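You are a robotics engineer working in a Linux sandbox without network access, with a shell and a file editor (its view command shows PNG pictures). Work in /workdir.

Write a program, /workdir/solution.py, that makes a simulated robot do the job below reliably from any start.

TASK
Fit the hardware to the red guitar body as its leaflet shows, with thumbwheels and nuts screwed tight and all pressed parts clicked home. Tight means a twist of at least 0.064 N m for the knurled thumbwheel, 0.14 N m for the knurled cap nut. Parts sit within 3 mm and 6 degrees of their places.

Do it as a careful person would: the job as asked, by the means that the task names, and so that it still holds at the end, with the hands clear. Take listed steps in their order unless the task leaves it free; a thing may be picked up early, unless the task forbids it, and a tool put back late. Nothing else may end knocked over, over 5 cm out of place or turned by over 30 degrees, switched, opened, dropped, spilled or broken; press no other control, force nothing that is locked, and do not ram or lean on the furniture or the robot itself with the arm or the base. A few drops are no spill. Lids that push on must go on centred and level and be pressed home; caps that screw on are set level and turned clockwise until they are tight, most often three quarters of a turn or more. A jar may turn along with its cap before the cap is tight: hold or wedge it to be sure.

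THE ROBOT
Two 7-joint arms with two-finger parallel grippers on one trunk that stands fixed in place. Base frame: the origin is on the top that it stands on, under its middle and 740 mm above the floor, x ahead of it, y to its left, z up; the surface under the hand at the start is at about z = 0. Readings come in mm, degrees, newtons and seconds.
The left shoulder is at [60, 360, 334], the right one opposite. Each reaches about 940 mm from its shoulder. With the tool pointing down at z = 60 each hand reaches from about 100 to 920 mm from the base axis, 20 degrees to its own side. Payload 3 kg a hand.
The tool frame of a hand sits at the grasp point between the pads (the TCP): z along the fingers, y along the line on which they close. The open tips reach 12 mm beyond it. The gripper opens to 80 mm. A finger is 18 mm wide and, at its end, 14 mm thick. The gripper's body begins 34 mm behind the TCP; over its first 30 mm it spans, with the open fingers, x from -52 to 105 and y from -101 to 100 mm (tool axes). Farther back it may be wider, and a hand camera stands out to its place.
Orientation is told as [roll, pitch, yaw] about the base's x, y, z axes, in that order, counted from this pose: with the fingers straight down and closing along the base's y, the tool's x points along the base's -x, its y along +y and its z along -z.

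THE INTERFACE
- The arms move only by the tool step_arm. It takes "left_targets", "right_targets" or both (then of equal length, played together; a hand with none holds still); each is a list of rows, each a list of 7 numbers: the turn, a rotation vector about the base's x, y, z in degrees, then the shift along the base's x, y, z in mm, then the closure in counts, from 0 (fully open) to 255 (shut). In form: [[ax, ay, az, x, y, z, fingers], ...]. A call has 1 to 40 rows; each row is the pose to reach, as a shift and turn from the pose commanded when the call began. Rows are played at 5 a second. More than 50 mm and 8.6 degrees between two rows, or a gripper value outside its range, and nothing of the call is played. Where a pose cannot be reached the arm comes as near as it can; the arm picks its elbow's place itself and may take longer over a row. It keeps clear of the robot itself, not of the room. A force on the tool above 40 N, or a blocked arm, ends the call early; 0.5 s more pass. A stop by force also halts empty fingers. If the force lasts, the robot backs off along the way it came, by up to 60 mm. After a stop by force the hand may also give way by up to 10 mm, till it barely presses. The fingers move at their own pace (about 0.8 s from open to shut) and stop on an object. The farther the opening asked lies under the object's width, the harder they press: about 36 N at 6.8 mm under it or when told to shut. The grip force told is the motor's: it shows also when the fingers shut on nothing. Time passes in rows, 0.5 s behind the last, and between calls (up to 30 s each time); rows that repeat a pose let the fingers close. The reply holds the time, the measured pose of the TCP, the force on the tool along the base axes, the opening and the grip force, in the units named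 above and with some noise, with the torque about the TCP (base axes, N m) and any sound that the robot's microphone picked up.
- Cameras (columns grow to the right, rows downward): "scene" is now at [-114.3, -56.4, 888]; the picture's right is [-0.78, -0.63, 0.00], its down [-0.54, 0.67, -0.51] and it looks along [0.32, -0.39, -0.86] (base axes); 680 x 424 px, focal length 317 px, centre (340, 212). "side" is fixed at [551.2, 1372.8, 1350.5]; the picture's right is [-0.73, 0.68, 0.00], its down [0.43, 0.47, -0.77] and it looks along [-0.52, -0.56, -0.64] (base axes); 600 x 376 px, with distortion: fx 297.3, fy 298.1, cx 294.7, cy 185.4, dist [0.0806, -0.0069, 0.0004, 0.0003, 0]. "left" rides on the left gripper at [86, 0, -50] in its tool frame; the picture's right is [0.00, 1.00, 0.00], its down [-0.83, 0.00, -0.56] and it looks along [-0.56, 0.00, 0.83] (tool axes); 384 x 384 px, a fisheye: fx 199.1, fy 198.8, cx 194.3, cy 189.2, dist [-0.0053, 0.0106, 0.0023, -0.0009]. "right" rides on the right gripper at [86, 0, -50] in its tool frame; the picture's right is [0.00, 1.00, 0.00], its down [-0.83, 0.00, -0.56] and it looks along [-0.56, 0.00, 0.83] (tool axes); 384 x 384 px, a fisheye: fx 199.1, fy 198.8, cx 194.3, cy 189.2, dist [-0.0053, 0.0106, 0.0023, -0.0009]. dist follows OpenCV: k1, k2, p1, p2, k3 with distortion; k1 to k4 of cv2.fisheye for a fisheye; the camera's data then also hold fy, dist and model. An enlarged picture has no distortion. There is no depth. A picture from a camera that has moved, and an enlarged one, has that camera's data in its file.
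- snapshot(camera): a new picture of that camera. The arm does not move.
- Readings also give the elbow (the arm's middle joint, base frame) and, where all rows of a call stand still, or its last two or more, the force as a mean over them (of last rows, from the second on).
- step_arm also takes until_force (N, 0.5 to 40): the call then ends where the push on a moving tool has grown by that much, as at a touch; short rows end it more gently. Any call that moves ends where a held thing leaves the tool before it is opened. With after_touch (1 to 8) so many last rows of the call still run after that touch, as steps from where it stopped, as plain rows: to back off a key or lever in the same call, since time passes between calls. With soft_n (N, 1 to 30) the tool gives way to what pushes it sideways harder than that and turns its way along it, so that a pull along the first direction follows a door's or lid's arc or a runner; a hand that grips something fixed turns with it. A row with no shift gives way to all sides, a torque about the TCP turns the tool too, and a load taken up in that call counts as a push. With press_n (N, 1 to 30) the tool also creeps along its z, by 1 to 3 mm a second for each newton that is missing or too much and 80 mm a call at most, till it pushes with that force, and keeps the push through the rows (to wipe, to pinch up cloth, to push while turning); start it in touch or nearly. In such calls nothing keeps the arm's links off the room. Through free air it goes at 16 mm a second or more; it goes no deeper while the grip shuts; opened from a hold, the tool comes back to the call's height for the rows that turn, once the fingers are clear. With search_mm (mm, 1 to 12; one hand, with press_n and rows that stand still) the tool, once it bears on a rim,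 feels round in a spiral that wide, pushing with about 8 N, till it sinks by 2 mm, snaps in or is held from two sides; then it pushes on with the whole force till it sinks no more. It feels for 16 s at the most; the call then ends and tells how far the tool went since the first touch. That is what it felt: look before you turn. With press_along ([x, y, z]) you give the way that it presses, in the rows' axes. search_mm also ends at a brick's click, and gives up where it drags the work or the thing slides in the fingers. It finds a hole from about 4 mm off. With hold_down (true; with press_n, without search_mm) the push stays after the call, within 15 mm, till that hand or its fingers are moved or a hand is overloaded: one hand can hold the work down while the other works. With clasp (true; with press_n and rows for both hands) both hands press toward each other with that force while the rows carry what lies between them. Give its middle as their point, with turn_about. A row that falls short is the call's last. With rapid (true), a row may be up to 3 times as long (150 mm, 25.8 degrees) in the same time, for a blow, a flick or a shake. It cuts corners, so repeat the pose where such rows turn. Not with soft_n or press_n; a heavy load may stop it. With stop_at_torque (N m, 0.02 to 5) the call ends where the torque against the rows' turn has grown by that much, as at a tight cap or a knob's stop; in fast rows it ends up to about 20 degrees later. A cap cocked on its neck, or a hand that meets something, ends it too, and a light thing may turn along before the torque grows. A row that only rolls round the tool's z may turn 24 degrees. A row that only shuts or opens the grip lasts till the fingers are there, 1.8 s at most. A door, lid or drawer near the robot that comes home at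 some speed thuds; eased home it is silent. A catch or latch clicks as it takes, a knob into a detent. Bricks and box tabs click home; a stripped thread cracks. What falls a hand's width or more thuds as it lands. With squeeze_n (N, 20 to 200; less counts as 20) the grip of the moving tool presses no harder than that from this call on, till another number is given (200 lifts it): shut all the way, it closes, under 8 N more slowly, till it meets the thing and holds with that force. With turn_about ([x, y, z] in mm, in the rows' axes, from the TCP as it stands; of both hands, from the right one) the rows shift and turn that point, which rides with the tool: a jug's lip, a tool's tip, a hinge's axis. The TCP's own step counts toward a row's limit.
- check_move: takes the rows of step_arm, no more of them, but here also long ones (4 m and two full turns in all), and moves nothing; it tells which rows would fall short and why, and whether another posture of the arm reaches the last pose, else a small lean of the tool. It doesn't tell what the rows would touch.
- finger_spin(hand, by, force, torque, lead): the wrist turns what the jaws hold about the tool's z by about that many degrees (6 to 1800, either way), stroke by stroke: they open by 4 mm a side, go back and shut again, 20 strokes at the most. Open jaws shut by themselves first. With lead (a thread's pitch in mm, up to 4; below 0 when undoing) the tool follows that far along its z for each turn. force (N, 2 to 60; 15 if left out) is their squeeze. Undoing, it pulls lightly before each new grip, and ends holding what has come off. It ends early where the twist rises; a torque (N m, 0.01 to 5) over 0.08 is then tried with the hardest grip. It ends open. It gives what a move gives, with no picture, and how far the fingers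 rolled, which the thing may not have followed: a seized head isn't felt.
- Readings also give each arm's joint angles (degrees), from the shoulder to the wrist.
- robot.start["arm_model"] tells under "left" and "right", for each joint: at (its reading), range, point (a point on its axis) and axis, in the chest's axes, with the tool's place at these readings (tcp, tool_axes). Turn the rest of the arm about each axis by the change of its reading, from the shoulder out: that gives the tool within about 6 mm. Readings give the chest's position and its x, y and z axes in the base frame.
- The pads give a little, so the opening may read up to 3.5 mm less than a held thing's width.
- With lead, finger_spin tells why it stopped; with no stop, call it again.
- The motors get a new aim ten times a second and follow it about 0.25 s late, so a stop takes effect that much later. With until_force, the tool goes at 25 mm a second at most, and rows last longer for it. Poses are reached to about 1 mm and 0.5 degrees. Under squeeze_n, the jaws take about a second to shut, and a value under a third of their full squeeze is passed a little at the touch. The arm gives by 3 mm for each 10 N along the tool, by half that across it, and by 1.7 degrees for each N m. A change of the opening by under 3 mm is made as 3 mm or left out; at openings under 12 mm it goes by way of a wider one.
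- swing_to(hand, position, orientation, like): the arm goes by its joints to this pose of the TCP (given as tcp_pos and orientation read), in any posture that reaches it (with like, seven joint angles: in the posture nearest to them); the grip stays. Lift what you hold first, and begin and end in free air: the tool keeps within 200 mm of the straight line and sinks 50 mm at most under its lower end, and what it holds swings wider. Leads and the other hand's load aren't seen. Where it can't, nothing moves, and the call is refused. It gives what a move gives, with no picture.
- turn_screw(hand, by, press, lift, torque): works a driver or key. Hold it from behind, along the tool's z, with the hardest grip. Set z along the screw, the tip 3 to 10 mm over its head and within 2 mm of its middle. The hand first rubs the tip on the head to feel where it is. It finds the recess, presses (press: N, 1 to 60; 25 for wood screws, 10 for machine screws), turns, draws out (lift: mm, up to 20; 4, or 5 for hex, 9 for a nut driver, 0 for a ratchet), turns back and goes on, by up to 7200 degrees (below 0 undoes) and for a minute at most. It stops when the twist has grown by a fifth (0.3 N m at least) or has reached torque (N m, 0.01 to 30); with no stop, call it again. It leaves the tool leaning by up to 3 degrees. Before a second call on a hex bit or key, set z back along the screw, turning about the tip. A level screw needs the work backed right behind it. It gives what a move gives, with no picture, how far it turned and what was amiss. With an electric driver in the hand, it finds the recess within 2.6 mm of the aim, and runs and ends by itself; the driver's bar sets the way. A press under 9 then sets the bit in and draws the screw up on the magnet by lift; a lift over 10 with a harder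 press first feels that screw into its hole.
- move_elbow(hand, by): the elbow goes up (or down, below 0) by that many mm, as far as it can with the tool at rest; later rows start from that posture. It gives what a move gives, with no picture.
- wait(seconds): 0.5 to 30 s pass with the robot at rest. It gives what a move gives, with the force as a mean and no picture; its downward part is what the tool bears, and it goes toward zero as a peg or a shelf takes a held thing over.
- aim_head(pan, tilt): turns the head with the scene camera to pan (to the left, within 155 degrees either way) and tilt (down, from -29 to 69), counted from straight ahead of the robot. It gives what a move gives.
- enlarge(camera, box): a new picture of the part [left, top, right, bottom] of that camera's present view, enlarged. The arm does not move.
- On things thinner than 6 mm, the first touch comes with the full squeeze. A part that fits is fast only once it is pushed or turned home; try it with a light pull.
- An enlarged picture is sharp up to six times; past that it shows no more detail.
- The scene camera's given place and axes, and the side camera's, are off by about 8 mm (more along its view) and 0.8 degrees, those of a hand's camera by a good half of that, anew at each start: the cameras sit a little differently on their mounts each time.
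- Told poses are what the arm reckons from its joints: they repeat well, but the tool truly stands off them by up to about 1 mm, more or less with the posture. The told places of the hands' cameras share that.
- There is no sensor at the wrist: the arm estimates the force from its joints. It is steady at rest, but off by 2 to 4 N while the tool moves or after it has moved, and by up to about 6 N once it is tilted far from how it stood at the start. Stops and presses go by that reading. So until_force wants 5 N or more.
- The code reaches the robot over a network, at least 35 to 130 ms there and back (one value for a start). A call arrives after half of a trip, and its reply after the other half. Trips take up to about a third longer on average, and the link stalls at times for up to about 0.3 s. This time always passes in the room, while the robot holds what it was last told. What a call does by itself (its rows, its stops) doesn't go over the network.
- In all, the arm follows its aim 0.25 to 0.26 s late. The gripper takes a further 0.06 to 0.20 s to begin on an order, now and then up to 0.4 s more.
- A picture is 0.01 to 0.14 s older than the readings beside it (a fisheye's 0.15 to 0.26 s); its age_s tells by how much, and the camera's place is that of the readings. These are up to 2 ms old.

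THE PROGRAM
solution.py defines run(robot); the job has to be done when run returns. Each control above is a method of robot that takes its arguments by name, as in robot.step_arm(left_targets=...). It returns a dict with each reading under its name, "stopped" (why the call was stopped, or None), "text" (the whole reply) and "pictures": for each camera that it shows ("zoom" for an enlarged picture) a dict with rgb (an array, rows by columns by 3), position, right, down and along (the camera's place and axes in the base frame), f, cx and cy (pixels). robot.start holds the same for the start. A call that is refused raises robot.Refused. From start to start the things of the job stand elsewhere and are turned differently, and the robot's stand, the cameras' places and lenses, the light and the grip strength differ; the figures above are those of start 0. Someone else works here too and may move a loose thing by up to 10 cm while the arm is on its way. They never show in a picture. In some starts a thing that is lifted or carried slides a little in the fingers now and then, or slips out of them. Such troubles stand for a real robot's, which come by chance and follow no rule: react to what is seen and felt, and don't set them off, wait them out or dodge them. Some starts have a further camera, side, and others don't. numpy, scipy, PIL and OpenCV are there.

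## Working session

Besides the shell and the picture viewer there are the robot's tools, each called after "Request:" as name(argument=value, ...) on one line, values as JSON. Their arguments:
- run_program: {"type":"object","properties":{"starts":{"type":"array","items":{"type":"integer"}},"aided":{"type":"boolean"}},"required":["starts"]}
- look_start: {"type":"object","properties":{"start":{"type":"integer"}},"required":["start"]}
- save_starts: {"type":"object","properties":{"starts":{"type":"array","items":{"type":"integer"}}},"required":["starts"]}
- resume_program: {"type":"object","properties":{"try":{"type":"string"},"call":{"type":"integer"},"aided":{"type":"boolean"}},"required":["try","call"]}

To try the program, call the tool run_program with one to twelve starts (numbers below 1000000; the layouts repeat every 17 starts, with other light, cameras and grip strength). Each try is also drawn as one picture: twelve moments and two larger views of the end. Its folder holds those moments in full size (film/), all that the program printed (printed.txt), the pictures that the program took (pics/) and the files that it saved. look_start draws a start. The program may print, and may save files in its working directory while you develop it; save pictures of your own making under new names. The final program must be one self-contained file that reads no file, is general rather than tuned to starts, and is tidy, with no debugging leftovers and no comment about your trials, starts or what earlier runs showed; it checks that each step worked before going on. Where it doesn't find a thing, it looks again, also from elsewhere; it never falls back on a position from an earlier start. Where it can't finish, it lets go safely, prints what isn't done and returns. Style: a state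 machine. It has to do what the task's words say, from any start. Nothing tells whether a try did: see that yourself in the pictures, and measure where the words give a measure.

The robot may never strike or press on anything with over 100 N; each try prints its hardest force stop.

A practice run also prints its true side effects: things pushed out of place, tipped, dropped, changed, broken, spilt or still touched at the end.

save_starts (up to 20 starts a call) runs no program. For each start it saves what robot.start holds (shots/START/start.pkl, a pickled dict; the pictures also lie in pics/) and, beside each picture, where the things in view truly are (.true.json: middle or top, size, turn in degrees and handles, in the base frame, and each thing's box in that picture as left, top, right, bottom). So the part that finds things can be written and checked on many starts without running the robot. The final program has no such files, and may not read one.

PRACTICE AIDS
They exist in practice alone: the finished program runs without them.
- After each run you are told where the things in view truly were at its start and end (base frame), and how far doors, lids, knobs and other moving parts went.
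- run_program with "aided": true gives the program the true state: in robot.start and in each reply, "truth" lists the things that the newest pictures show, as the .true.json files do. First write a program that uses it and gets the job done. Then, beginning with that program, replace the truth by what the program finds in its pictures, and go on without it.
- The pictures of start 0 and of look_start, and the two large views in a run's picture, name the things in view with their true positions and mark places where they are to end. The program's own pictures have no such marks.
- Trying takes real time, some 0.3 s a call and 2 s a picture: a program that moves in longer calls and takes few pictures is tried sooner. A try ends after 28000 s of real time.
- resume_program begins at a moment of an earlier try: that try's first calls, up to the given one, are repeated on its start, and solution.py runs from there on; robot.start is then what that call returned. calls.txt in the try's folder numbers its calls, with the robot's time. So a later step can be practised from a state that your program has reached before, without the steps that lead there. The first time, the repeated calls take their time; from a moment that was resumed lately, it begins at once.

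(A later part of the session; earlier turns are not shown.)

```bash
cd /workdir; cat src/00_head.py src/10_kin.py src/20_shape.py src/25_parts.py src/30_room.py
```

```text
"""Fits the hardware to the red guitar body in the order of its leaflet.

Lengths are in mm and angles in degrees. Poses are 4 x 4 matrices in the robot's base frame.
"""
import copy
import itertools
from collections import Counter
from dataclasses import dataclass, field, replace
from enum import Enum
from functools import cache, cached_property, partial

import cv2
import numpy as np
from scipy.optimize import least_squares
from scipy.spatial.transform import Rotation

UP = np.array([0.0, 0.0, 1.0])
FINGERS_DOWN = np.diag([-1.0, 1.0, -1.0, 1.0])


class Setback(Exception):
    """A step did not work; the state machine decides how to go on."""


def pose(x=0.0, y=0.0, z=0.0, yaw=0.0, pitch=0.0, roll=0.0):
    angles = np.radians((yaw, pitch, roll))
    (a, c, e), (b, d, f) = np.cos(angles).tolist(), np.sin(angles).tolist()
    return np.array([[a * c, a * d * f - b * e, a * d * e + b * f, x], [b * c, b * d * f + a * e, b * d * e - a * f, y],
                     [-d, c * f, c * e, z], [0, 0, 0, 1]])


def twist(v):
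    """The pose given by a shift and a rotation vector."""
    T = np.eye(4)
    T[:3, :3] = cv2.Rodrigues(np.radians(np.asarray(v[3:], float)))[0]
    T[:3, 3] = v[:3]
    return T


def inverse(T):
    return np.linalg.inv(T)


def carry(T, points):
    """Points of a frame, seen from outside it; T may be a stack of poses."""
    return points @ np.swapaxes(T[..., :3, :3], -1, -2) + (T[..., None, :3, 3] if T.ndim > 2 else T[:3, 3])


def raised(T, height):
    return pose(z=height) @ T


def heading(T):
    return np.degrees(np.arctan2(T[1, 0], T[0, 0]))


def lean(T):
    return np.degrees(np.arccos(np.clip(T[2, 2], -1, 1)))


def turn_between(A, B):
    return Rotation.from_matrix(B[:3, :3] @ A[:3, :3].T).as_rotvec(degrees=True)


def apart(A, B):
    return np.linalg.norm(A[:2, 3] - B[:2, 3])


def unit(v):
    return v / np.maximum(np.linalg.norm(v, axis=-1, keepdims=True), 1e-9)


def dot(a, b):
    return (a * b).sum(-1)


# ---------------------------------------------------------------------------------- kinematics

class Kinematics:
    """One arm as a chain of links; joint angles are given as the robot reads them."""

    LINKS = ((0, 0, 0), (0, 0, -90), (0, 316, 90), (82.5, 0, 90), (-82.5, 384, -90), (0, 0, 90), (88, 0, 90))
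    TOOL = pose(z=207, yaw=135)
    SIGNS = {"right": (1, 1, 1, -1, 1, -1, 1), "left": (-1, 1, -1, -1, -1, -1, -1)}
    OFFSET = np.array((0, 0, 0, 0, 0, 180, 45))
    # Balls that cover the arm: link, centre in that link's frame, radius.
    BALLS = np.array([
        (0, 0, 0, -284, 85), (0, -70, 0, -284, 85), (0, 0, 0, -214, 70), (1, 0, 0, -164, 60), (1, 0, -20, -104, 60),
        (1, 0, -55, -44, 60), (1, 0, -72, 0, 62), (2, 0, 0, 72, 62), (2, 0, 0, 0, 60), (2, 0, -51, 50, 60),
        (2, 0, -106, 20, 60), (2, 0, -166, 0, 60), (3, 0, 0, -90, 60), (3, 40, 25, -45, 60), (3, 82, 55, 0, 62),
        (4, 0, 0, 55, 62), (4, 0, 0, 0, 60), (4, -42, 45, 25, 60), (4, -82, 90, 0, 60), (5, 0, 0, -234, 58),
        (5, 0, 30, -184, 50), (5, 0, 75, -134, 35), (5, 0, 85, -79, 38), (5, 0, 80, 0, 55), (5, 0, 35, 0, 52),
        (6, 0, 0, 5, 52), (6, 44, 14, 0, 52), (6, 88, 39, 0, 50), (6, 88, -11, 0, 50), (7, 0, 0, 76, 46)], float)

    def __init__(self, start, side):
        model = start["arm_model"][side]
        chest = np.eye(4)
        chest[:3, :3], chest[:3, 3] = np.transpose(start["chest axes"]), start["chest position"]
        self.shoulder = chest @ pose(*model["point"][0])
        self.low, self.high = np.transpose(model["range"])
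        self.sign = np.array(self.SIGNS[side])
        self.links = [pose(roll=roll) @ pose(x=a, z=d) for a, d, roll in self.LINKS]

    def frames(self, q):
        """The frames of the foot, the seven links and the tool for each row of joint angles."""
        angle = np.radians(np.atleast_2d(q) * self.sign + self.OFFSET)
        turns = np.tile(np.eye(4), (*angle.shape, 1, 1))
        turns[..., 0, 0] = turns[..., 1, 1] = np.cos(angle)
        turns[..., 1, 0], turns[..., 0, 1] = np.sin(angle), -np.sin(angle)
        chain = [np.tile(self.shoulder, (len(angle), 1, 1))]
        for joint, link in enumerate(self.links):
            chain.append(chain[-1] @ link @ turns[:, joint])
        return np.stack(chain + [chain[-1] @ self.TOOL], 1)

    def balls(self, frames):
        T = frames[:, self.BALLS[:, 0].astype(int)]
        return np.einsum("nkij,kj->nki", T[..., :3, :3], self.BALLS[:, 1:4]) + T[..., :3, 3]

    def room_to_limits(self, q):
        return np.minimum(q - self.low, self.high - q).min(-1)

    def reach(self, tools):
        """Roughly how far each of a stack of tool poses lies within the arm's reach, both near and far."""
        to_shoulder = self.shoulder[:3, 3] - (tools @ inverse(self.TOOL))[:, :3, 3]
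        square = dot(to_shoulder, to_shoulder) + 88 ** 2
        across = np.linalg.norm(np.cross(to_shoulder, tools[:, :3, 2]), axis=1)
        beside = np.linalg.norm(to_shoulder[:, :2], axis=1) - np.interp(to_shoulder[:, 2], (40, 110), (272, 200))
        return np.min([708 - np.sqrt(square - 176 * across), np.sqrt(square - 140 * across) - 205, beside / 4], 0)

    def postures(self, T, step=2.0):
        """All postures that reach a tool pose, sampled along the last joint."""
        flange = inverse(self.shoulder) @ T @ inverse(self.TOOL)
        x7, y7, z7, origin = flange[:3].T
        last = np.arange(self.low[6], self.high[6], step)
        a7 = np.radians(np.tile(last, 4) * self.sign[6] + self.OFFSET[6])[:, None]
        wrist_way, shoulder_way = np.repeat([[1, 1, -1, -1], [1, -1, 1, -1]], len(last), 1)
        x6, z6 = np.cos(a7) * x7 - np.sin(a7) * y7, np.sin(a7) * x7 + np.cos(a7) * y7
        back = 88 * x6 - origin
        upper, fore = np.hypot(316, 82.5), np.hypot(384, 82.5)
        with np.errstate(invalid="ignore"):
            inner = np.arccos((upper ** 2 + fore ** 2 - dot(back, back)) / (2 * upper * fore))
            a4 = inner - np.pi - np.arctan(82.5 / 316) - np.arctan(82.5 / 384)
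            c, s = np.cos(a4)[:, None], np.sin(a4)[:, None]
            across, along = 82.5 - 82.5 * c - 316 * s, 82.5 * s - 316 * c - 384
            u, v = dot(back, x6), -back @ z7
            a6 = np.arctan2(u, v) + wrist_way * np.arccos(along[:, 0] / np.hypot(u, v))
            z5 = np.sin(a6)[:, None] * x6 - np.cos(a6)[:, None] * z7
            x5 = np.cos(a6)[:, None] * x6 + np.sin(a6)[:, None] * z7
            x4 = (back - along * z5) / across
            a5 = np.arctan2(-dot(x5, np.cross(x4, z5)), dot(x5, x4))
            x3, z3 = c * x4 - s * z5, s * x4 + c * z5
            a2 = shoulder_way * np.arccos(np.clip(z3[:, 2], -1, 1))
            a1 = np.arctan2(shoulder_way * z3[:, 1], shoulder_way * z3[:, 0])
            x2 = np.c_[np.cos(a1) * np.cos(a2), np.sin(a1) * np.cos(a2), -np.sin(a2)]
            a3 = np.arctan2(x3[:, 1] * np.cos(a1) - x3[:, 0] * np.sin(a1), dot(x3, x2))
            q = (np.degrees(np.c_[a1, a2, a3, a4, a5, a6, a7]) - self.OFFSET) * self.sign
            middle = (self.low + self.high) / 2
            q = (q - middle + 180) % 360 - 180 + middle
            return q[self.room_to_limits(q) > 2]

    def follow(self, q, T, rounds=6):
        """The postures that the arm comes to when it moves its tool to T by the least joint travel."""
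        q = np.array(q, float)
        for _ in range(rounds):
            frames = self.frames(q)
            tool, axes = frames[:, -1], frames[:, 1:8, :3, 2] * self.sign[:, None]
            miss = np.c_[(T[:3, 3] - tool[:, :3, 3]) / 200,
                         Rotation.from_matrix(T[:3, :3] @ np.swapaxes(tool[:, :3, :3], 1, 2)).as_rotvec()]
            J = np.concatenate([np.cross(axes, tool[:, None, :3, 3] - frames[:, 1:8, :3, 3]) / 200, axes], 2)
            step = (J @ np.linalg.solve(np.swapaxes(J, 1, 2) @ J + 1e-4 * np.eye(6), miss[..., None]))[..., 0]
            q += np.degrees(step * np.minimum(1, 0.2 / np.abs(step).max(1, keepdims=True).clip(1e-9)))
        return q, np.linalg.norm(miss, axis=1) * 200 < 1


# ---------------------------------------------------------------------------------- shapes

@dataclass
class Block:
    """An upright prism over a rectangle with rounded corners. With foot == top it is a flat outline."""
    x: float
    y: float
    length: float
    width: float
    corner: float
    foot: float
    top: float

    def outline(self, spacing=2.0):
        """Points round the block and their outward normals."""
        a, b, r = self.length / 2 - self.corner, self.width / 2 - self.corner, self.corner
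        points, normals = [], []
        for quarter in range(4):
            turn = pose(yaw=90 * quarter)[:2, :2]
            count = max(0, int(2 * b / spacing))
            side = np.c_[np.full(count, a + r), (2 * (np.arange(count) + 0.5) / max(count, 1) - 1) * b]
            steps = max(3, int(np.pi * r / 2 / spacing)) if r else 0
            angle = (np.arange(steps) + 0.5) * np.pi / 2 / max(steps, 1)
            arc = np.c_[np.cos(angle), np.sin(angle)]
            points.append(np.r_[side, arc * r + (a, b)] @ turn.T)
            normals.append(np.r_[np.tile((1, 0), (count, 1)), arc] @ turn.T)
            a, b = b, a
        return np.vstack(points) + (self.x, self.y), np.vstack(normals)

    def distance(self, points):
        """Distance from the outline, seen from above; below zero inside it."""
        dx = np.abs(points[..., 0] - self.x) - (self.length / 2 - self.corner)
        dy = np.abs(points[..., 1] - self.y) - (self.width / 2 - self.corner)
        return np.hypot(np.maximum(dx, 0), np.maximum(dy, 0)) + np.minimum(np.maximum(dx, dy), 0) - self.corner

    def tangent_points(self, eye):
        """Where the block's upright sides turn away from an eye."""
        rim, _ = self.outline(0.4)
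        middle = np.array([self.x, self.y]) - eye[:2]
        if self.distance(eye) < 20:
            return []
        sideways = unit(rim - eye[:2]) @ (middle[::-1] * (-1, 1))
        return rim[[sideways.argmin(), sideways.argmax()]]

    def holds(self, points):
        return (self.distance(points) < -0.2) & (points[..., 2] > self.foot) & (points[..., 2] < self.top - 0.2)


@dataclass
class Plate(Block):
    """A block with a free outline, given counterclockwise."""
    corners: tuple = ()

    def outline(self, spacing=2.0):
        points, normals = [], []
        for a, b in zip(self.corners, np.roll(self.corners, -1, 0)):
            count = max(1, round(np.linalg.norm(b - a) / spacing))
            points.append(a + (np.arange(count)[:, None] + 0.5) / count * (b - a))
            normals.append(np.tile(unit(b - a)[::-1] * (1, -1), (count, 1)))
        return np.vstack(points), np.vstack(normals)


def disc(x, y, diameter, foot, top=None):
    return Block(x, y, diameter, diameter, diameter / 2, foot, foot if top is None else top)


def patch(x, y, length, width, z):
    return Block(x, y, length, width, 0, z, z)


def at_height(points, z):
    return np.c_[points, np.full(len(points), float(z))]


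def box_skin(low, high, spacing):
    """Points on the faces of a box."""
    axes = [np.linspace(a, b, int(np.ceil((b - a) / spacing)) + 1) for a, b in zip(low, high)]
    points = np.stack(np.meshgrid(*axes), -1).reshape(-1, 3)
    return points[((points == low) | (points == high)).any(1)]


def hand_boxes(gap):
    """The gripper's body, its camera and, last, its fingers, as boxes in the tool frame."""
    boxes = [((-14, -93, -40), (14, 93, -34)), ((-20, -102, -160), (20, 102, -40)), ((-32, -45, -115), (32, 45, -75)),
             ((-52, -18, -90), (-20, 18, -45)), ((20, -14, -100), (105, 14, -58)), ((72, -14, -85), (95, 14, -48.7))]
    for half_width, inner, outer, back, front in ((9, 0, 14.5, -6, 12), (9, 8, 20, -14, -6), (10, 10, 27, -34, -14)):
        boxes.append(((-half_width, gap / 2 + inner, back), (half_width, gap / 2 + outer, front)))
        boxes.append(((-half_width, -gap / 2 - outer, back), (half_width, -gap / 2 - inner, front)))
    return np.array(boxes, float)


@cache
def hand_skin():
    """Points on one shut finger, and on those faces of the hand and the wrist that may meet something."""
    boxes = hand_boxes(0)
    body = [box_skin(np.maximum(low, (-200, -200, high[2] - 25)), high, 13) for low, high in boxes[:-6]]
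    wrist = [at_height(disc(0, 0, 100, 0).outline(15)[0], z) for z in (-110, -160, -210)]
    return np.vstack([box_skin(low, high, 6.1) for low, high in boxes[-6::2]]), np.vstack(body + wrist)


@dataclass
class Shape:
    """A rigid thing: solid blocks, and marks (holes, dots) on them. Its origin lies under its middle."""
    blocks: list
    marks: list = field(default_factory=list)

    def __post_init__(self):
        self.outlines = [(block, *block.outline(max(1.0, min(block.length, block.width, 30) / 12)))
                         for block in self.blocks + self.marks]

    def hides(self, points, eye):
        rays = points[:, None] + np.geomspace(0.6, 90, 30)[:, None] * unit(eye - points)[:, None]
        return np.any([block.holds(rays).any(1) for block in self.blocks] or [np.zeros(len(points))], 0)

    def edges(self, eye):
        """Points and tangents of the edges that an eye sees, all in the shape's own frame."""
        points, tangents = [], []
        for block, rim, normals in self.outlines:
            along = at_height(normals[:, ::-1] * (-1, 1), 0)
            points.append(at_height(rim, block.top))
            tangents.append(along)
            if block.top > block.foot:
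                facing = dot(eye[:2] - rim, normals) > 0
                points.append(at_height(rim[facing], block.foot))
                tangents.append(along[facing])
                if block.corner > 3 and block.top - block.foot > 3:
                    for spot in block.tangent_points(eye):
                        points.append(np.array([(*spot, z) for z in np.arange(block.foot + 1, block.top - 0.9, 1.2)]))
                        tangents.append(np.tile(UP, (len(points[-1]), 1)))
        points, tangents = np.vstack(points), np.vstack(tangents)
        hidden = self.hides(points, eye)
        return points[~hidden], tangents[~hidden]


@dataclass
class Assembly:
    """Shapes that stand on a common floor, and screens that may hide them, each with its pose."""
    members: list
    screens: list

    def edges(self, eye):
        found = [(T, *shape.edges(carry(inverse(T), eye))) for shape, T in self.members]
        points = np.vstack([carry(T, points) for T, points, _ in found])
        tangents = np.vstack([tangents @ T[:3, :3].T for T, _, tangents in found])
        shown = points[:, 2] > -0.1
        for shape, T in self.members + self.screens:
            shown[shown] = ~shape.hides(carry(inverse(T), points[shown]), carry(inverse(T), eye))
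        return points[shown], tangents[shown]


# ---------------------------------------------------------------------------------- the kit

# The guitar's frame lies on its top, in the middle of the bridge pickup's cavity, with y toward the neck.
GUITAR_TOP = 50.0
GUITAR_OUTLINE = np.array([
    (-122, -150), (-94, -163), (-52, -174), (-8, -179), (48, -176), (106, -156), (120, -145), (141, -120), (151, -88),
    (150, -56), (138, -20), (111, 24), (105, 49), (105, 77), (117, 112), (122, 140), (123, 164), (112, 198), (99, 219), (83, 226),
    (67, 221), (59, 202), (56, 176), (44, 164), (36, 178), (28, 184), (-28, 184), (-36, 176), (-43, 152), (-52, 147),
    (-60, 150), (-76, 171), (-88, 180), (-100, 178), (-114, 162), (-121, 130), (-111, 62), (-112, 36), (-120, 10),
    (-144, -34), (-152, -74), (-145, -115)], float)
GUITAR_CAVITIES = [patch(0, 0, 71.4, 39.4, 0), patch(0, 88, 71.4, 39.4, 0), patch(-78, 78, 27.9, 49.9, 0),
                   patch(-92, -66, 26.9, 141.6, 0), disc(88, 147, 17.4, 0), disc(-42, -142.8, 14.3, 0)]
GUITAR_FIXTURES = Shape(
    [block for x in (-1, 1) for block in (disc(37 * x, -44, 11, 0, 3.2), disc(37 * x, -44, 4, 3.2, 21),
                                          disc(41 * x, -90, 6, 0, 23.3), disc(41 * x, 0, 3, 0, 5.6),
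                                          disc(41 * x, 88, 3, 0, 5.6), disc(-92, -66 + 78.5 * x, 3, 0, 3.5))]
    + [block for x, y in ((-65.7, 120), (-64.9, 39)) for block in (disc(x, y, 13, 0, 5), disc(x, y, 3.5, 5, 10))]
    + [disc(x, y, 20.5, -50, -21.5) for x, y in ((-122, 54), (117, 63), (0, -195), (0, 198))])
GUARD_OUTLINE = (
    (51.3, 17.9), (48.9, 22.1), (45.3, 25.1), (41.2, 26.9), (34.9, 27.8), (26.5, 27.1), (3.5, 23.5), (-22.1, 21.9),
    (-29.3, 20.8), (-35.7, 18.7), (-40.9, 15.2), (-44.5, 10.9), (-47.3, 6.2), (-49.8, 0.6), (-51.9, -6.2),
    (-53.4, -12.8), (-53.3, -17.5), (-51.6, -21.1), (-47.9, -23.6), (-40.4, -25.3), (-30, -25.9), (3.7, -25.3),
    (33.2, -27.7), (42, -27.2), (47.8, -25.2), (52.2, -20.1), (54.3, -12.8), (54.7, -5.1), (54.4, 3.2), (53, 12.7))
POTS = (-57, -19, 19, 57)
SADDLES = np.arange(-2.5, 3)


@dataclass
class Grip:
    """Two faces of a part that the pads can take, `width` apart; on a round part their `length` is 0.

    To fit the part, the fingertips go to the height `tips`, up to `near` mm from the faces' middle.
    A grip without that height serves only to move the part.
    """
    width: float
    length: float
    foot: float
    top: float
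    tips: float = None
    near: float = 0.0
    frame: np.ndarray = field(default_factory=pose)

    @cached_property
    def face(self):
        """Points midway between the two faces."""
        return np.array([(x, 0, z) for x in np.linspace(-0.5, 0.5, 1 + int(self.length / 3)) * self.length
                         for z in np.linspace(self.foot, self.top, 5)])


# Colours as they differ from the mat's, on the scale of View.tones: lightness, red over green, green over blue.
STEEL, BLACK, GOLD, CREAM = (0.5, 0.21, -0.05), (-0.4, 0.16, -0.08), (0.1, 0.38, 0.56), (0.5, 0.23, 0.02)
WHITE, NAVY, ORANGE, GLARE = (0.7, 0.2, -0.12), (-0.2, 0.02, -0.28), (-0.1, 0.63, 0.84), (0.6, 0.15, 0.1)


@dataclass(eq=False)
class Kind:
    """A kind of part. It looks the same after each turn by `symmetry` degrees; 0 stands for a round part.

    It is laid out at the height `rest`. A fingertip can drag it by its `crown`.
    """
    name: str
    colour: tuple
    shape: Shape
    symmetry: int
    grips: list
    rest: float = 0.0
    crown: Block = None

    def turns(self, step=10):
        return range(0, 360, self.symmetry or step)

    @property
    def height(self):
        return max(block.top for block in self.shape.blocks + self.shape.marks)

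    @property
    def body(self):
        return max(self.shape.blocks, key=lambda block: block.length * block.width)

    @cached_property
    def probes(self):
        """Points on the part that have its colour."""
        rim, normals = self.body.outline()
        return at_height(rim - min(2.2, self.body.width / 12) * normals, self.body.top)

    @property
    def radius(self):
        return self.body.length / 2

    def distance(self, points):
        """Room to the side of the part or, counted threefold, above it."""
        return np.maximum(self.body.distance(points), 3 * (points[..., 2] - self.height))


def holes(spacing, diameter, z, y=0.0):
    return [disc(side * spacing / 2, y, diameter, z) for side in (-1, 1)]


def pickup(name, colour):
    poles = [disc(x, y, 4.6, 20.6) for x in (-25, 25) for y in (-9, 9)]
    return Kind(name, colour, Shape([Block(0, 0, 70, 38, 2, 0, 19.6)], poles), 180,
                [Grip(38, 66, 0, 19.6, 13.5, 10), Grip(70, 34, 0, 19.6, frame=pose(yaw=90))], crown=patch(0, 0, 68, 36, 19.6))


TAILPIECE = Kind("tailpiece", GOLD, Shape([Block(0, 0, 102, 19.2, 9.6, 0, 13)], holes(82, 6.5, 13)), 180,
                 [Grip(19, 82, 0, 13, 2, 12)], crown=patch(0, 0, 94, 17, 13))
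THUMBWHEEL = Kind("thumbwheel", STEEL, Shape([disc(0, 0, 21, 0, 7)], [disc(0, 0, 5.4, 7)]), 0, [Grip(21, 0, 0, 7, 1.5)])
BRIDGE = Kind("bridge", STEEL, Shape(
    [Block(0, 0, 88.4, 15.2, 7.6, 0, 11)] + [Block(10.4 * k, -0.7 * k, 8.5, 4, 0, 14.4, 14.5) for k in SADDLES],
    holes(74, 4.7, 11) + [patch(10.4 * k, 0, 9.2, 11.5, 11) for k in SADDLES]), 180,
    [Grip(15, 73, 0, 11, 2, 9)], crown=patch(0, 0, 82, 13, 11))
CAP_NUT = Kind("cap nut", GOLD, Shape([disc(0, 0, 17.4, 0, 13.4)]), 0, [Grip(17.5, 0, 0, 13, 3)])
BATTERY = Kind("battery", NAVY, Shape([Block(-1.75, 0, 45, 26, 2, 0, 16.6)], [patch(13.35, 0, 10.8, 22.6, 17)]), 360,
               [Grip(26.5, 42, 0, 17, 11, 6), Grip(48.5, 25, 0, 17, frame=pose(yaw=90))], crown=patch(-2, 0, 43, 24, 17))
BLACK_PICKUP, GOLD_PICKUP = pickup("black pickup", BLACK), pickup("gold pickup", GOLD)
PICKGUARD = Kind("pickguard", WHITE,
                 Shape([Plate(0, 0, 106, 50, 15, 0, 3, np.array(GUARD_OUTLINE))], holes(81, 4.3, 3, -13)), 360,
                 [Grip(48, 6, -3, 3, -2.5, frame=pose(-16, -1.7, yaw=2))], rest=14)
RING = Kind("pickup ring", CREAM,
            Shape([Block(0, 0, 92, 48, 3, 0, 7)], holes(82, 3.7, 7) + [patch(0, 0, 71.5, 39.4, 7)]), 180,
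            [Grip(4.3, 20, 0, 7, 3, frame=pose(y=side * 21.85)) for side in (1, -1)], rest=14)
SWITCH = Kind("toggle switch", CREAM,
              Shape([disc(0, 0, 16, 0, 14), disc(0, 0, 32, 14, 16), disc(0, 0, 15, 16, 25), disc(0, 0, 4, 25, 36)]), 0,
              [Grip(15.5, 0, 16, 25, 17), Grip(4, 0, 25, 36)])
JACK = Kind("output jack", GOLD,
            Shape([disc(0, 0, 13, 0, 14), disc(0, 0, 30, 14, 16), disc(0, 0, 15.7, 16, 25.2)], [disc(0, 0, 5.6, 25.2)]), 0,
            [Grip(16, 0, 16, 25.2, 17)])
PANEL = Kind("control panel", STEEL, Shape(
    [Block(0, 0, 170.6, 34.4, 17.2, 12, 14.2)] + [block for x in POTS for block in (
        disc(x, 0, 23, 0, 12), disc(x, 0, 11.5, 14.2, 16.7), disc(x, 0, 5.3, 16.7, 29.5))], holes(157, 3.4, 14.2)), 180,
    [Grip(43.3, 0, 16.7, 29.5, 17.5, frame=pose(yaw=90)), Grip(34, 90, 4, 14.2)])
SWITCH_CAP = Kind("switch cap", ORANGE, Shape([disc(0, 0, 10.7, 0, 12.5)], [disc(0, 0, 5, 18)]), 0,
                  [Grip(10.7, 0, 0, 12.5, 4)], rest=22)
KNOB = Kind("knob", BLACK, Shape([disc(0, 0, 19.6, 0, 14)], [disc(0, 0, 12.2, 18.2)]), 0, [Grip(20, 0, 0, 15, 4)],
            crown=disc(0, 0, 12.2, 18.2))


@dataclass(eq=False)
class Part:
    """A part that has been seen, with its pose in the base frame. It is `sighted` once it was seen from close above."""
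    kind: Kind
    pose: np.ndarray
    score: float = 0.0
    sighted: bool = False
    fitted: bool = False
    tries: int = 0


@dataclass(eq=False)
class Seat:
    """A part's place in the guitar's frame, and how the part goes in.

    Counted from the seated height, the part meets its posts or its hole at `entry` and first rests at `catch`.
    It is screwed down to `torque`, or it snaps home under the fingertips at `press`: their x, y, yaw and opening.
    """
    step: int
    kind: Kind
    pose: np.ndarray
    entry: float
    catch: float = 0.0
    torque: float = 0.0
    press: tuple = None
    done: bool = False


def leaflet():
    """The seats in the order of the leaflet's steps."""
    middle = (0, 0, 0, 0)
    return [Seat(2, TAILPIECE, pose(0, -90), 23.3),
            *(Seat(2, THUMBWHEEL, pose(x, -44, 3.2), 17.8, 3.3, torque=0.09) for x in (37, -37)),
            Seat(3, BRIDGE, pose(0, -44, 10.2), 10.8),
            *(Seat(3, CAP_NUT, pose(x, -90, 13), 10.3, 6.4, torque=0.19) for x in (41, -41)),
            Seat(4, BATTERY, pose(-78, 78, -15.6, yaw=-90), 15.6, 5.3),
            Seat(4, BLACK_PICKUP, pose(0, 0, -11), 11),
            Seat(4, GOLD_PICKUP, pose(0, 88, -11), 11),
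            Seat(5, PICKGUARD, pose(-78.3, 79.4, 5, yaw=90.55), 5, 1.8, press=(0, -13, 90, 74)),
            Seat(5, RING, pose(0, 0), 8.6, 5.8, press=(0, 0, 90, 74)),
            Seat(5, RING, pose(0, 88), 8.6, 5.8, press=(0, 0, 90, 74)),
            Seat(6, SWITCH, pose(88, 147, -14), 14, 1.5, press=middle),
            Seat(6, JACK, pose(-42, -142.8, -14), 14, 1.5, press=middle),
            Seat(6, PANEL, pose(-92, -66, -12, yaw=90), 12, 1.2, press=(0, 0, 90, 30)),
            Seat(7, SWITCH_CAP, pose(88, 147, 11), 12, 2, press=middle),
            *(Seat(7, KNOB, pose(-92, -66 + y, 4.7), 12.8, 1.6, press=middle) for y in POTS)]


# ---------------------------------------------------------------------------------- the room

class Room:
    """The workstation round the guitar: its walls, its two leaflets and all that lies on the bench."""

    BENCH_EDGE = -55
    WALL_AHEAD, WALL_RIGHT = 369, -454                     # in the guitar's frame
    LEAFLETS = ((165.5, -189, 233, 56.5, 345), (79, 499, 1050, 0, 320))   # front, from y, to y, foot, top

    def __init__(self):
        self.guitar = None
        self.parts = []
        self.clutter = []
        self.arm_feet = []
        self.tried = []          # where a part lay, and the tool pose that was tried on it there

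    @property
    def loose(self):
        return [part for part in self.parts if not part.fitted]

    @property
    def guitar_outline(self):
        return carry(self.guitar, at_height(GUITAR_OUTLINE, 0))

    def distance(self, points, graze=0.0):
        """Distance from the walls, the leaflets on their stands and the robot's camera mast.

        The leaflets' card needs less of a margin than the rest, by `graze`.
        """
        d = np.hypot(points[..., 0] + 15, points[..., 1]) - 65
        if self.guitar is None:
            return d
        x, y, z = np.moveaxis(carry(inverse(self.guitar), points) + (0, 0, GUITAR_TOP), -1, 0)
        d = np.minimum(d, np.minimum(self.WALL_AHEAD - x, y - self.WALL_RIGHT))
        for front, first, last, foot, top in self.LEAFLETS:
            before, beside = (front - x) * 0.866 + (z - foot) * 0.5, np.maximum(first - y, y - last)
            sheet = np.maximum(np.maximum(before, np.maximum(foot - z, z - top)), beside + np.clip(-before - 12, 0, 60))
            stand = np.maximum(np.maximum(front - x - 0.5, beside - 9.5), 3 * (z - foot))
            d = np.minimum(d, np.minimum(sheet + graze, stand))
        return d

    def from_feet(self, points):
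        """Distance from the space round the arms' feet that the robot keeps its hands out of."""
        x, y = (points[..., axis, None] - np.array(self.arm_feet)[:, axis] for axis in (0, 1))
        return np.maximum(np.hypot(x, y) - 104.5, x - 100.5).min(-1)

    def is_free(self, grid, floor, foot_radius=75):
        """Which cells of a plan lie where a part can stand at that height: on the guitar's top, or off it."""
        outline = self.guitar_outline[:, 1::-1] - grid[0, 0, 1::-1]
        cell = grid[1, 0, 0] - grid[0, 0, 0]
        guitar = cv2.fillPoly(np.zeros(grid.shape[:2], np.uint8), [np.round(outline / cell).astype(np.int32)], 1)
        free = (guitar == (floor >= GUITAR_TOP)) & (self.distance(grid) > 0) & (grid[..., 0] > self.BENCH_EDGE)
        for x, y in self.arm_feet:
            free &= np.hypot(grid[..., 0] - x, grid[..., 1] - y) > foot_radius
        for peg in GUITAR_FIXTURES.blocks[-4:]:
            free &= peg.distance(carry(inverse(self.guitar), grid)) > 3
        return free

    def solids(self, without=None):
        """The corner points of every known solid on the bench."""
        yield self.guitar_outline
        yield from self.clutter
        for shape, T in [(GUITAR_FIXTURES, self.guitar)] + [(p.kind.shape, p.pose) for p in self.parts if p is not without]:
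            for block, rim, _ in shape.outlines:
                yield carry(T, at_height(rim, block.top))


class Relief:
    """The heights round a place on the bench, and how far a hand keeps from them."""

    SIZE = 660

    def __init__(self, room, centre, without=None, cell=0.6):
        self.room, self.cell, self.corner = room, cell, centre[:2] - self.SIZE * cell / 2
        heights = np.zeros((self.SIZE, self.SIZE), np.float32)
        for solid in sorted(room.solids(without), key=lambda solid: solid[:, 2].max()):
            cv2.fillPoly(heights, [np.round((solid[:, 1::-1] - self.corner[::-1]) / self.cell).astype(np.int32)],
                         np.ceil(2 * solid[:, 2].max() - 0.1) / 2)
        self.levels = []
        for level in np.unique(heights[heights > 0]):
            solid = (heights >= level).astype(np.uint8)
            outside, inside = (cv2.distanceTransform(mask, cv2.DIST_L2, 5) for mask in (1 - solid, solid))
            self.levels.append((level, ((outside - inside) * self.cell).ravel()))

    def distance(self, points, floor=True):
        """Room to the side; room above counts threefold, since heights are known better."""
        cells = np.clip(np.round((points[..., :2] - self.corner) / self.cell).astype(int), 0, self.SIZE - 1)
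        cells = cells[..., 0] * self.SIZE + cells[..., 1]
        d = np.minimum(self.room.distance(points, graze=4), 8 * points[..., 2] - 3 if floor else np.inf)
        d = np.minimum(d, self.room.from_feet(points) + 20)
        for level, sideways in self.levels:
            d = np.minimum(d, np.maximum(sideways[cells], 3 * (points[..., 2] - level)))
        return d

    def finger_clearance(self, tools, gaps):
        """How far the fingers keep from everything, for each of a stack of tool poses and their openings."""
        finger = hand_skin()[0] + np.multiply.outer(gaps, (0, 0.5, 0))[..., None, :]
        return np.minimum(*(self.distance(carry(tools, finger * (1, side, 1))).min(1) for side in (1, -1)))

    def clearance(self, tools, gaps, part=None):
        """The same for the whole hand. Of a part that it is to take, only the fingers may come near."""
        body = carry(tools, hand_skin()[1])
        free = np.minimum(self.distance(body), 4 * self.room.from_feet(body))
        if part:
            free = np.minimum(free, part.kind.distance(carry(inverse(part.pose), body)))
        return np.minimum(free.min(1), self.finger_clearance(tools, gaps))
```

```bash
cd /workdir; cat src/40_view.py src/45_search.py
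```

```text
# ---------------------------------------------------------------------------------- seeing

CAMERA = np.array([[0, -0.8269, -0.5623, 86.2], [1, 0, 0, 0], [0, -0.5623, 0.8269, -50.85], [0, 0, 0, 1]])


class View:
    """An undistorted picture of a hand camera. `error` holds that camera's mounting error and tilt."""

    def __init__(self, picture, error, gap):
        self.rgb, self.f = picture["rgb"], picture["f"]
        self.centre = np.array([picture["cx"], picture["cy"]])
        self.told = np.eye(4)
        self.told[:3] = np.transpose([picture[key] for key in ("right", "down", "along", "position")])
        self.told[:3, :3] = Rotation.from_matrix(self.told[:3, :3]).as_matrix()
        self.correct(error)
        self.open = np.ones(self.rgb.shape[:2], np.uint8)
        for low, high in hand_boxes(gap)[np.r_[:2, -6:0]]:
            skin = carry(self.tool, box_skin(low - 0.7, high + 0.7, 30))
            ahead = skin[(skin - self.eye) @ self.camera[:3, 2] > 5]
            cv2.fillConvexPoly(self.open, cv2.convexHull(np.round(self.project(ahead)).astype(np.int32)), 0)
        self.open[:3] = self.open[-3:] = self.open[:, :3] = self.open[:, -3:] = 0

    def correct(self, error):
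        level = self.told.copy()
        level[:3, :3] = twist((0, 0, 0, *error[6:]))[:3, :3] @ level[:3, :3]
        self.camera, self.tool = level @ twist(error[:6]), level @ inverse(CAMERA)
        self.eye = self.camera[:3, 3]

    def project(self, points):
        local = (points - self.eye) @ self.camera[:3, :3]
        return self.f * local[..., :2] / np.maximum(local[..., 2:], 1e-3) + self.centre

    def shows(self, points):
        """Whether points lie in the picture, and not behind the camera's own hand."""
        return self.sample(self.open, points)[..., 0] > 0

    def without(self, outline):
        """The view without what lies behind an outline."""
        view = copy.copy(self)
        view.open = cv2.fillPoly(self.open.copy(), [np.round(self.project(outline).clip(-1e4, 1e4)).astype(np.int32)], 0)
        return view

    def scale(self, point):
        """Pixels for each mm at a point."""
        return self.f / np.linalg.norm(point - self.eye)

    @cached_property
    def tones(self):
        """The picture on a scale on which equal contrasts are equal steps, in light and in shadow."""
        return cv2.GaussianBlur(np.log(self.rgb.astype(np.float32) + 12), (0, 0), 1.0)

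    @cached_property
    def grain(self):
        return edge_field(self.tones, 2.5)

    @cached_property
    def tints(self):
        """The picture's colours as they differ from those of the green mat near by."""
        tints = self.tones @ np.float32([[1 / 3, 1, 0], [1 / 3, -1, 1], [1 / 3, 0, -1]])
        mat = np.float32((tints[..., 1:2] < -0.025) & (tints[..., 2:] > 0.05)) * self.open[..., None]
        small = cv2.resize(np.dstack([tints * mat, mat]), None, fx=0.125, fy=0.125, interpolation=cv2.INTER_AREA)
        near = cv2.GaussianBlur(small, (0, 0), 3 * self.f / self.eye[2]) + 0.01 * small.mean((0, 1)) + 1e-9
        return tints - cv2.resize(near[..., :3] / near[..., 3:], self.open.shape[::-1])

    def slide(self, point, z):
        """Moves a point along its line of sight to the height z."""
        return self.eye + (point - self.eye) * (z - self.eye[2]) / (point[2] - self.eye[2])

    def sample(self, image, points):
        return pick(image, self.project(points))

    def find_edges(self, image, points, tangents, reach, rising=False):
        """Searches across model edges for the image's edges: their pixels, normals and strengths."""
        pixels = self.project(points)
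        along = unit(self.project(points + 0.1 * tangents) - pixels)
        across = np.c_[-along[:, 1], along[:, 0]]
        reach = max(2.5, reach * self.scale(points.mean(0)))
        steps = np.arange(-np.ceil(reach) - 1, np.ceil(reach) + 1.1, 0.5)
        lines = pixels[:, None] + steps[:, None] * across[:, None]
        profile = sum(pick(image, lines + side * along[:, None]) for side in (-1.5, 0, 1.5)) / 3
        slope, steps = profile[:, 4:] - profile[:, :-4], steps[2:-2]
        slope = slope[..., 0] if rising else np.linalg.norm(slope, axis=2)
        peaks = (slope[:, 1:-1] >= slope[:, :-2]) & (slope[:, 1:-1] > slope[:, 2:])
        best = 1 + np.argmax(peaks * slope[:, 1:-1] * np.exp(-0.5 * (steps[1:-1] / reach) ** 2), 1)
        before, peak, after = (slope[np.arange(len(best)), best + k] for k in (-1, 0, 1))
        shift = steps[best] + np.clip(0.25 * (before - after) / np.minimum(before - 2 * peak + after, -1e-6), -0.5, 0.5)
        return pixels + shift[:, None] * across, across, peak * peaks.any(1) * self.shows(points)


def pick(image, pixels):
    """The image's values at these pixels, with the channels last."""
    grid = np.clip(pixels, -10, 5000).astype(np.float32).reshape(len(pixels), -1, 2)
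    values = cv2.remap(image, grid[..., 0], grid[..., 1], cv2.INTER_LINEAR, borderMode=cv2.BORDER_REPLICATE)
    return values.reshape(*pixels.shape[:-1], -1)


def edge_field(tones, blur):
    """Two channels that hold each edge's direction as a doubled angle, with a length of about 1 on a clear edge."""
    gx, gy = (cv2.Sobel(tones, cv2.CV_32F, *order, scale=1 / 8) for order in ((1, 0), (0, 1)))
    xx, yy, xy = dot(gx, gx), dot(gy, gy), dot(gx, gy)
    energy = 0.5 * (xx + yy) + cv2.GaussianBlur(xx + yy, (0, 0), blur) * 0.7 + 0.0004
    return np.dstack([xx - yy, 2 * xy]) / energy[..., None]


def ground_grid(centre, half, cell, z):
    """A rectangle of level points round a centre; rows run along x, columns along y."""
    axes = [middle + np.arange(-reach, reach + cell / 2, cell) for middle, reach in zip(centre, np.broadcast_to(half, 2))]
    return np.stack(np.meshgrid(*axes, [z], indexing="ij"), -1)[:, :, 0]


def redness(rgb):
    """A channel in which the lacquer stands out, whatever white glare lies on it."""
    return cv2.GaussianBlur(rgb.astype(np.float32) @ np.float32([1, -2, 1]), (0, 0), 1.0)


def spot_guitar(view):
    """The guitar's rough pose from its red top with the cavities in it, or None."""
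    grid = ground_grid(view.slide(view.eye + view.camera[:3, 2], GUITAR_TOP), 520, 2, GUITAR_TOP)
    red = view.sample(redness(view.rgb) / (view.rgb.mean(2, dtype=np.float32) + 10), grid)[..., 0]
    red = (np.clip(red * 4, -1, 1) * view.shows(grid)).astype(np.float32)
    patch = ground_grid((0, 0), 240, 2, 0)
    best, found = 0.55, None
    for yaw in range(-20, 21, 2):
        body = np.zeros(patch.shape[:2], np.uint8)
        corners = carry(pose(yaw=yaw), at_height(GUITAR_OUTLINE, 0))[:, 1::-1]
        cv2.fillPoly(body, [np.round(corners / 2 + 120).astype(np.int32)], 1)
        local = carry(pose(yaw=-yaw), patch)
        top = body * np.all([cavity.distance(local) > 0 for cavity in GUITAR_CAVITIES], 0)
        template = ((2.0 * top - 1) * cv2.dilate(body, np.ones((15, 15)))).astype(np.float32)
        match = cv2.filter2D(red, -1, template, borderType=cv2.BORDER_CONSTANT) / np.abs(template).sum()
        if match.max() > best:
            best, found = match.max(), pose(*grid[np.unravel_index(match.argmax(), match.shape)], yaw=yaw)
    return found


def fit_guitar(views, cavities, guitar, error, guitar_known=False):
    """Fits a camera's error, and the guitar's pose unless it is known, to the rims of the cavities."""
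    points, normals = (np.vstack(part) for part in zip(*(cavity.outline(3) for cavity in cavities)))
    points, tangents = at_height(points, 0), at_height(normals[:, ::-1] * (-1, 1), 0)
    images = [redness(view.rgb) for view in views]
    spread = np.r_[[8] * 3, [1] * 3, 0.05, 0.05, 0.01, [0.01 if guitar_known else 100] * 3]

    def placed(values):
        for view in views:
            view.correct(values[:9])
        return guitar @ pose(*values[9:11], yaw=values[11])

    def misses(values):
        rim = carry(placed(values), points)
        return np.concatenate([dot(view.project(rim) - pixels, across)[strength > 6]
                               for view, (pixels, across, strength) in zip(views, seen)] + [values / spread])

    values = np.r_[error, 0, 0, 0]
    for reach in (10, 8, 5, 3, 1.5, 0.8, 0.8):
        T = placed(values)
        seen = [view.find_edges(image, carry(T, points), tangents @ T[:3, :3].T, reach, rising=True)
                for view, image in zip(views, images)]
        result = least_squares(misses, values, loss="cauchy", f_scale=max(0.5, reach / 2))
        values = result.x
    shown = sum(view.shows(carry(T, points)).sum() for view in views)
    return placed(values), values[:9], (np.abs(result.fun[:-12]) < 1).sum() / max(shown, 100)


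def edge_match(view, poses, points, tangents):
    """How well a picture's edges follow a shape's edges, for each of a stack of poses."""
    placed = carry(poses, points)
    pixels = view.project(placed)
    along = unit(view.project(carry(poses, points + 0.1 * tangents)) - pixels)
    doubled = np.stack([along[..., 1] ** 2 - along[..., 0] ** 2, -2 * along[..., 0] * along[..., 1]], -1)
    shown = pick(view.open, pixels)[..., 0]
    return (dot(pick(view.grain, pixels), doubled) * shown).sum(1) / np.maximum(shown.sum(1), 0.3 * len(points))


def offsets(**ranges):
    """A stack of small poses: a grid over the named coordinates."""
    return np.array([pose(**dict(zip(ranges, values))) for values in itertools.product(*ranges.values())])


def best_pose(views, shape, poses):
    """Of a stack of poses, the one that suits the pictures best."""
    middle = inverse(poses[len(poses) // 2])
    return poses[np.argmax(sum(edge_match(view, poses, *shape.edges(carry(middle, view.eye))) for view in views))]


def fit_shape(views, shape, start, frame, spread, reaches=(1.2, 0.7, 0.4)):
    """Refines a shape's pose on the pictures' edges. `spread` is the expected shift and turn in the axes of `frame`."""
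    spread, values = np.maximum(spread, 1e-3), np.zeros(6)

    def placed(values):
        return frame @ twist(values) @ inverse(frame) @ start

    def misses(values):
        T = placed(values)
        return np.concatenate([dot(view.project(carry(T, points)) - pixels, across) / view.scale(T[:3, 3]) * weight
                               for view, points, pixels, across, weight in seen] + [0.5 * values / spread])

    for reach in reaches:
        T, seen = placed(values), []
        for view in views:
            points, tangents = shape.edges(carry(inverse(T), view.eye))
            pixels, across, strength = view.find_edges(view.tones, carry(T, points), tangents @ T[:3, :3].T, reach)
            seen.append((view, points, pixels, across, np.sqrt(np.clip(strength / 0.25 - 0.15, 0, 1))))
        values = least_squares(misses, values, loss="cauchy", f_scale=reach / 2, x_scale=spread, max_nfev=12).x
    return placed(values)


def agreement(view, shape, T):
    return edge_match(view, T[None], *shape.edges(carry(inverse(T), view.eye)))[0]


# ---------------------------------------------------------------------------------- finding parts

# Plain shapes match more easily by chance; glare dulls the edges of the gold pickup.
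LEAST_SCORE = {TAILPIECE: 0.7, THUMBWHEEL: 0.7, CAP_NUT: 0.62, PICKGUARD: 0.8, RING: 0.65, GOLD_PICKUP: 0.37}


def colour_miss(tints, colour):
    """How far tints are from a colour; 1 is as far as the light usually takes it. Glare bleaches gold."""
    miss = np.linalg.norm((tints - np.float32(colour)) / np.float32((0.45, 0.1, 0.15)), axis=-1)
    return np.minimum(miss, 1.2 + 0.4 * colour_miss(tints, GLARE)) if colour is GOLD else miss


def draw_plan(views, grid):
    """The bench from above, in two channels of edges and three of tints. Steep views count most."""
    total, cell = np.zeros((*grid.shape[:2], 6), np.float32), grid[1, 0, 0] - grid[0, 0, 0]
    for view in views:
        cells = 8 * np.argwhere(view.shows(grid[::8, ::8]))
        if len(cells):
            window = tuple(slice(max(low - 8, 0), high + 9) for low, high in zip(cells.min(0), cells.max(0)))
            pixels, blur = view.project(grid[window]), max(0.1, 0.5 * cell * view.f / view.eye[2] - 0.6)
            share = pick(cv2.erode(view.open, np.ones((3, 3))), pixels) * unit(view.eye - grid[window])[..., 2:] ** 8
            edges = edge_field(pick(cv2.GaussianBlur(view.tones, (0, 0), blur), pixels), 1.5)
            total[window] += share * np.dstack([edges, pick(view.tints, pixels), np.ones_like(share)])
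    return total[..., :5] / (total[..., 5:] + 0.01)


@cache
def stencils(kind, cell):
    """For each turn of a part, the directions of its main edges and the places of its colour in a plan."""
    points, tangents = kind.shape.edges(np.array([0, 0, 1e4]))
    level = np.abs(points[:, 2] - kind.body.top - 1.5) < 3
    half, made = int(kind.radius * 1.2 / cell) + 3, []
    for yaw in np.arange(0, kind.symmetry or 1, 70 * cell / kind.radius):
        edge, inner = (np.round(carry(pose(yaw=yaw), spots) / cell).astype(int) + half
                       for spots in (points[level], kind.probes))
        x, y, _ = carry(pose(yaw=yaw), tangents[level]).T
        stencil = np.zeros((2 * half + 1, 2 * half + 1, 3), np.float32)
        np.add.at(stencil[..., :2], (edge[:, 0], edge[:, 1]), np.c_[x * x - y * y, -2 * x * y] / len(x))
        np.add.at(stencil[..., 2], (inner[:, 0], inner[:, 1]), 0.5 / len(inner))
        made.append((yaw, stencil))
    return made


def likely_poses(kind, cell, grid, plan, free, count):
    """The poses, seen from above, at which a plan suits a part best."""
    layers = np.dstack([plan[..., :2], np.exp(-colour_miss(plan[..., 2:], kind.colour) ** 2 / 4)])
    layers = cv2.copyMakeBorder(layers, *[len(stencils(kind, cell)[0][1]) // 2] * 4, cv2.BORDER_CONSTANT)
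    best, yaws = np.zeros(free.shape, np.float32), np.zeros(free.shape)
    for yaw, stencil in stencils(kind, cell):
        match = cv2.matchTemplate(layers, stencil, cv2.TM_CCORR) * free
        yaws[match > best], best = yaw, np.maximum(match, best)
    peaks = np.argwhere((best > 0.25) & (best == cv2.dilate(best, np.ones((9, 9)))))
    peaks = sorted(map(tuple, peaks), key=lambda peak: -best[peak])[:count]
    return [pose(*grid[peak][:2], yaw=yaws[peak]) for peak in peaks]


def colour_penalty(views, kind, T):
    """What a part's score loses if it has the wrong colour in every view."""
    misses = []
    for view in views:
        spots = carry(T, kind.probes[~kind.shape.hides(kind.probes, carry(inverse(T), view.eye))])
        if len(spots) > 4 and view.shows(spots).sum() > 4:
            misses.append(colour_miss(np.median(view.sample(view.tints, spots)[view.shows(spots)], 0), kind.colour))
    return 0.2 * max(0, min(misses, default=9) - 0.9) ** 2


def examine(views, kind, T):
    """Refines a part's pose on the views that show it best, and scores it."""
    worth = [view.shows(carry(T, kind.probes)).mean() * unit(view.eye - T[:3, 3])[2] for view in views]
    views = [views[k] for k in np.argsort(worth)[:-4:-1] if worth[k] > 0.35]
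    if colour_penalty(views, kind, T) > 1.5:
        return Part(kind, T)
    steps, floor, stereo = np.arange(-3, 3.1), T[2, 3], len(views) > 1
    perches = np.array([0, THUMBWHEEL.height] if kind in (SWITCH, JACK) and stereo else [0])   # a flange can hide a wheel
    turns = steps[::2] * 30 / kind.radius if kind.symmetry else [0]
    T = best_pose(views, kind.shape, T @ offsets(x=steps, y=steps, z=perches, yaw=turns))
    T = fit_shape(views, kind.shape, T, T, (1.5, 1.5, 0.5 * stereo, 0, 0, 2 * bool(kind.symmetry)), (1.5, 1.5))
    score = np.sort([agreement(view, kind.shape, T) for view in views])[-2:].mean() - colour_penalty(views, kind, T)
    T[2, 3] = min(floor + perches, key=lambda z: abs(z - T[2, 3]))
    return Part(kind, T, score)


def find_parts(views, room, centre, half, wanted, floors=()):
    """Sightings in a rectangle of the bench, where such parts are laid out or else at the heights `floors`."""
    bench_views = [view.without(room.guitar_outline) for view in views]
    plans, found = {}, []
    for kind, count in wanted.items():
        for floor in floors or [kind.rest]:
            showing = views if floor >= GUITAR_TOP else bench_views
            cell = 1.5 if not kind.symmetry else 2 if kind.body.width < 20 else 3
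            z = 4 * round((floor + kind.body.top + 1) / 4)
            if (cell, z) not in plans:
                grid = ground_grid(centre, half, cell, z)
                plans[cell, z] = grid, draw_plan(showing, grid), room.is_free(grid, floor)
            found += [examine(showing, kind, raised(T, floor))
                      for T in likely_poses(kind, cell, *plans[cell, z], 2 * count + 2)]
    return [part for part in found if part.score > LEAST_SCORE.get(part.kind, 0.45)]


def overlap(a, b):
    """Whether two sightings claim the same spot."""
    def inside(a, b):
        return (b.kind.body.distance(carry(inverse(b.pose) @ a.pose, a.kind.probes)) < 0).mean()
    return max(inside(a, b), inside(b, a)) > 0.15


def sift(sightings, wanted, known):
    """The surest sightings that can all be true beside the known parts."""
    parts = []
    for part in sorted(sightings, key=lambda part: -part.score):
        if (sum(other.kind is part.kind for other in parts) < wanted[part.kind]
                and not any(overlap(part, other) for other in parts + known)):
            parts.append(part)
    return parts


def find_clutter(views, room, centre, half):
    """The outlines of what else stands on the bench. A stand ends just under the parts that rest on it."""
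    grid = ground_grid(centre, half, 1.5, 12)
    tints = cv2.GaussianBlur(draw_plan([view.without(room.guitar_outline) for view in views], grid)[..., 2:], (0, 0), 1.5)
    free = room.is_free(grid, 0, foot_radius=150) & (room.distance(grid + 60 * UP) > 45) & (grid[..., 0] > 0)
    for part in room.parts:
        if not part.kind.rest:
            free &= part.kind.body.distance(carry(inverse(part.pose), grid)) > 4
    free = cv2.erode(free.astype(np.uint8), np.ones((7, 7)))
    things = cv2.morphologyEx(free * ((tints[..., 1] > 0.14) | (tints[..., 2] < -0.2)), cv2.MORPH_OPEN, np.ones((13, 13)))
    outlines = []
    for contour in cv2.findContours(things, cv2.RETR_EXTERNAL, cv2.CHAIN_APPROX_SIMPLE)[0]:
        columns, rows = cv2.convexHull(contour)[:, 0].T
        outline = grid[rows, columns, :2]
        rests = [part.kind.rest - 4.5 for part in room.parts
                 if cv2.pointPolygonTest(np.float32(outline), tuple(part.pose[:2, 3]), False) > 0]
        outlines.append(at_height(outline, min(rests, default=30)))
    return outlines
```

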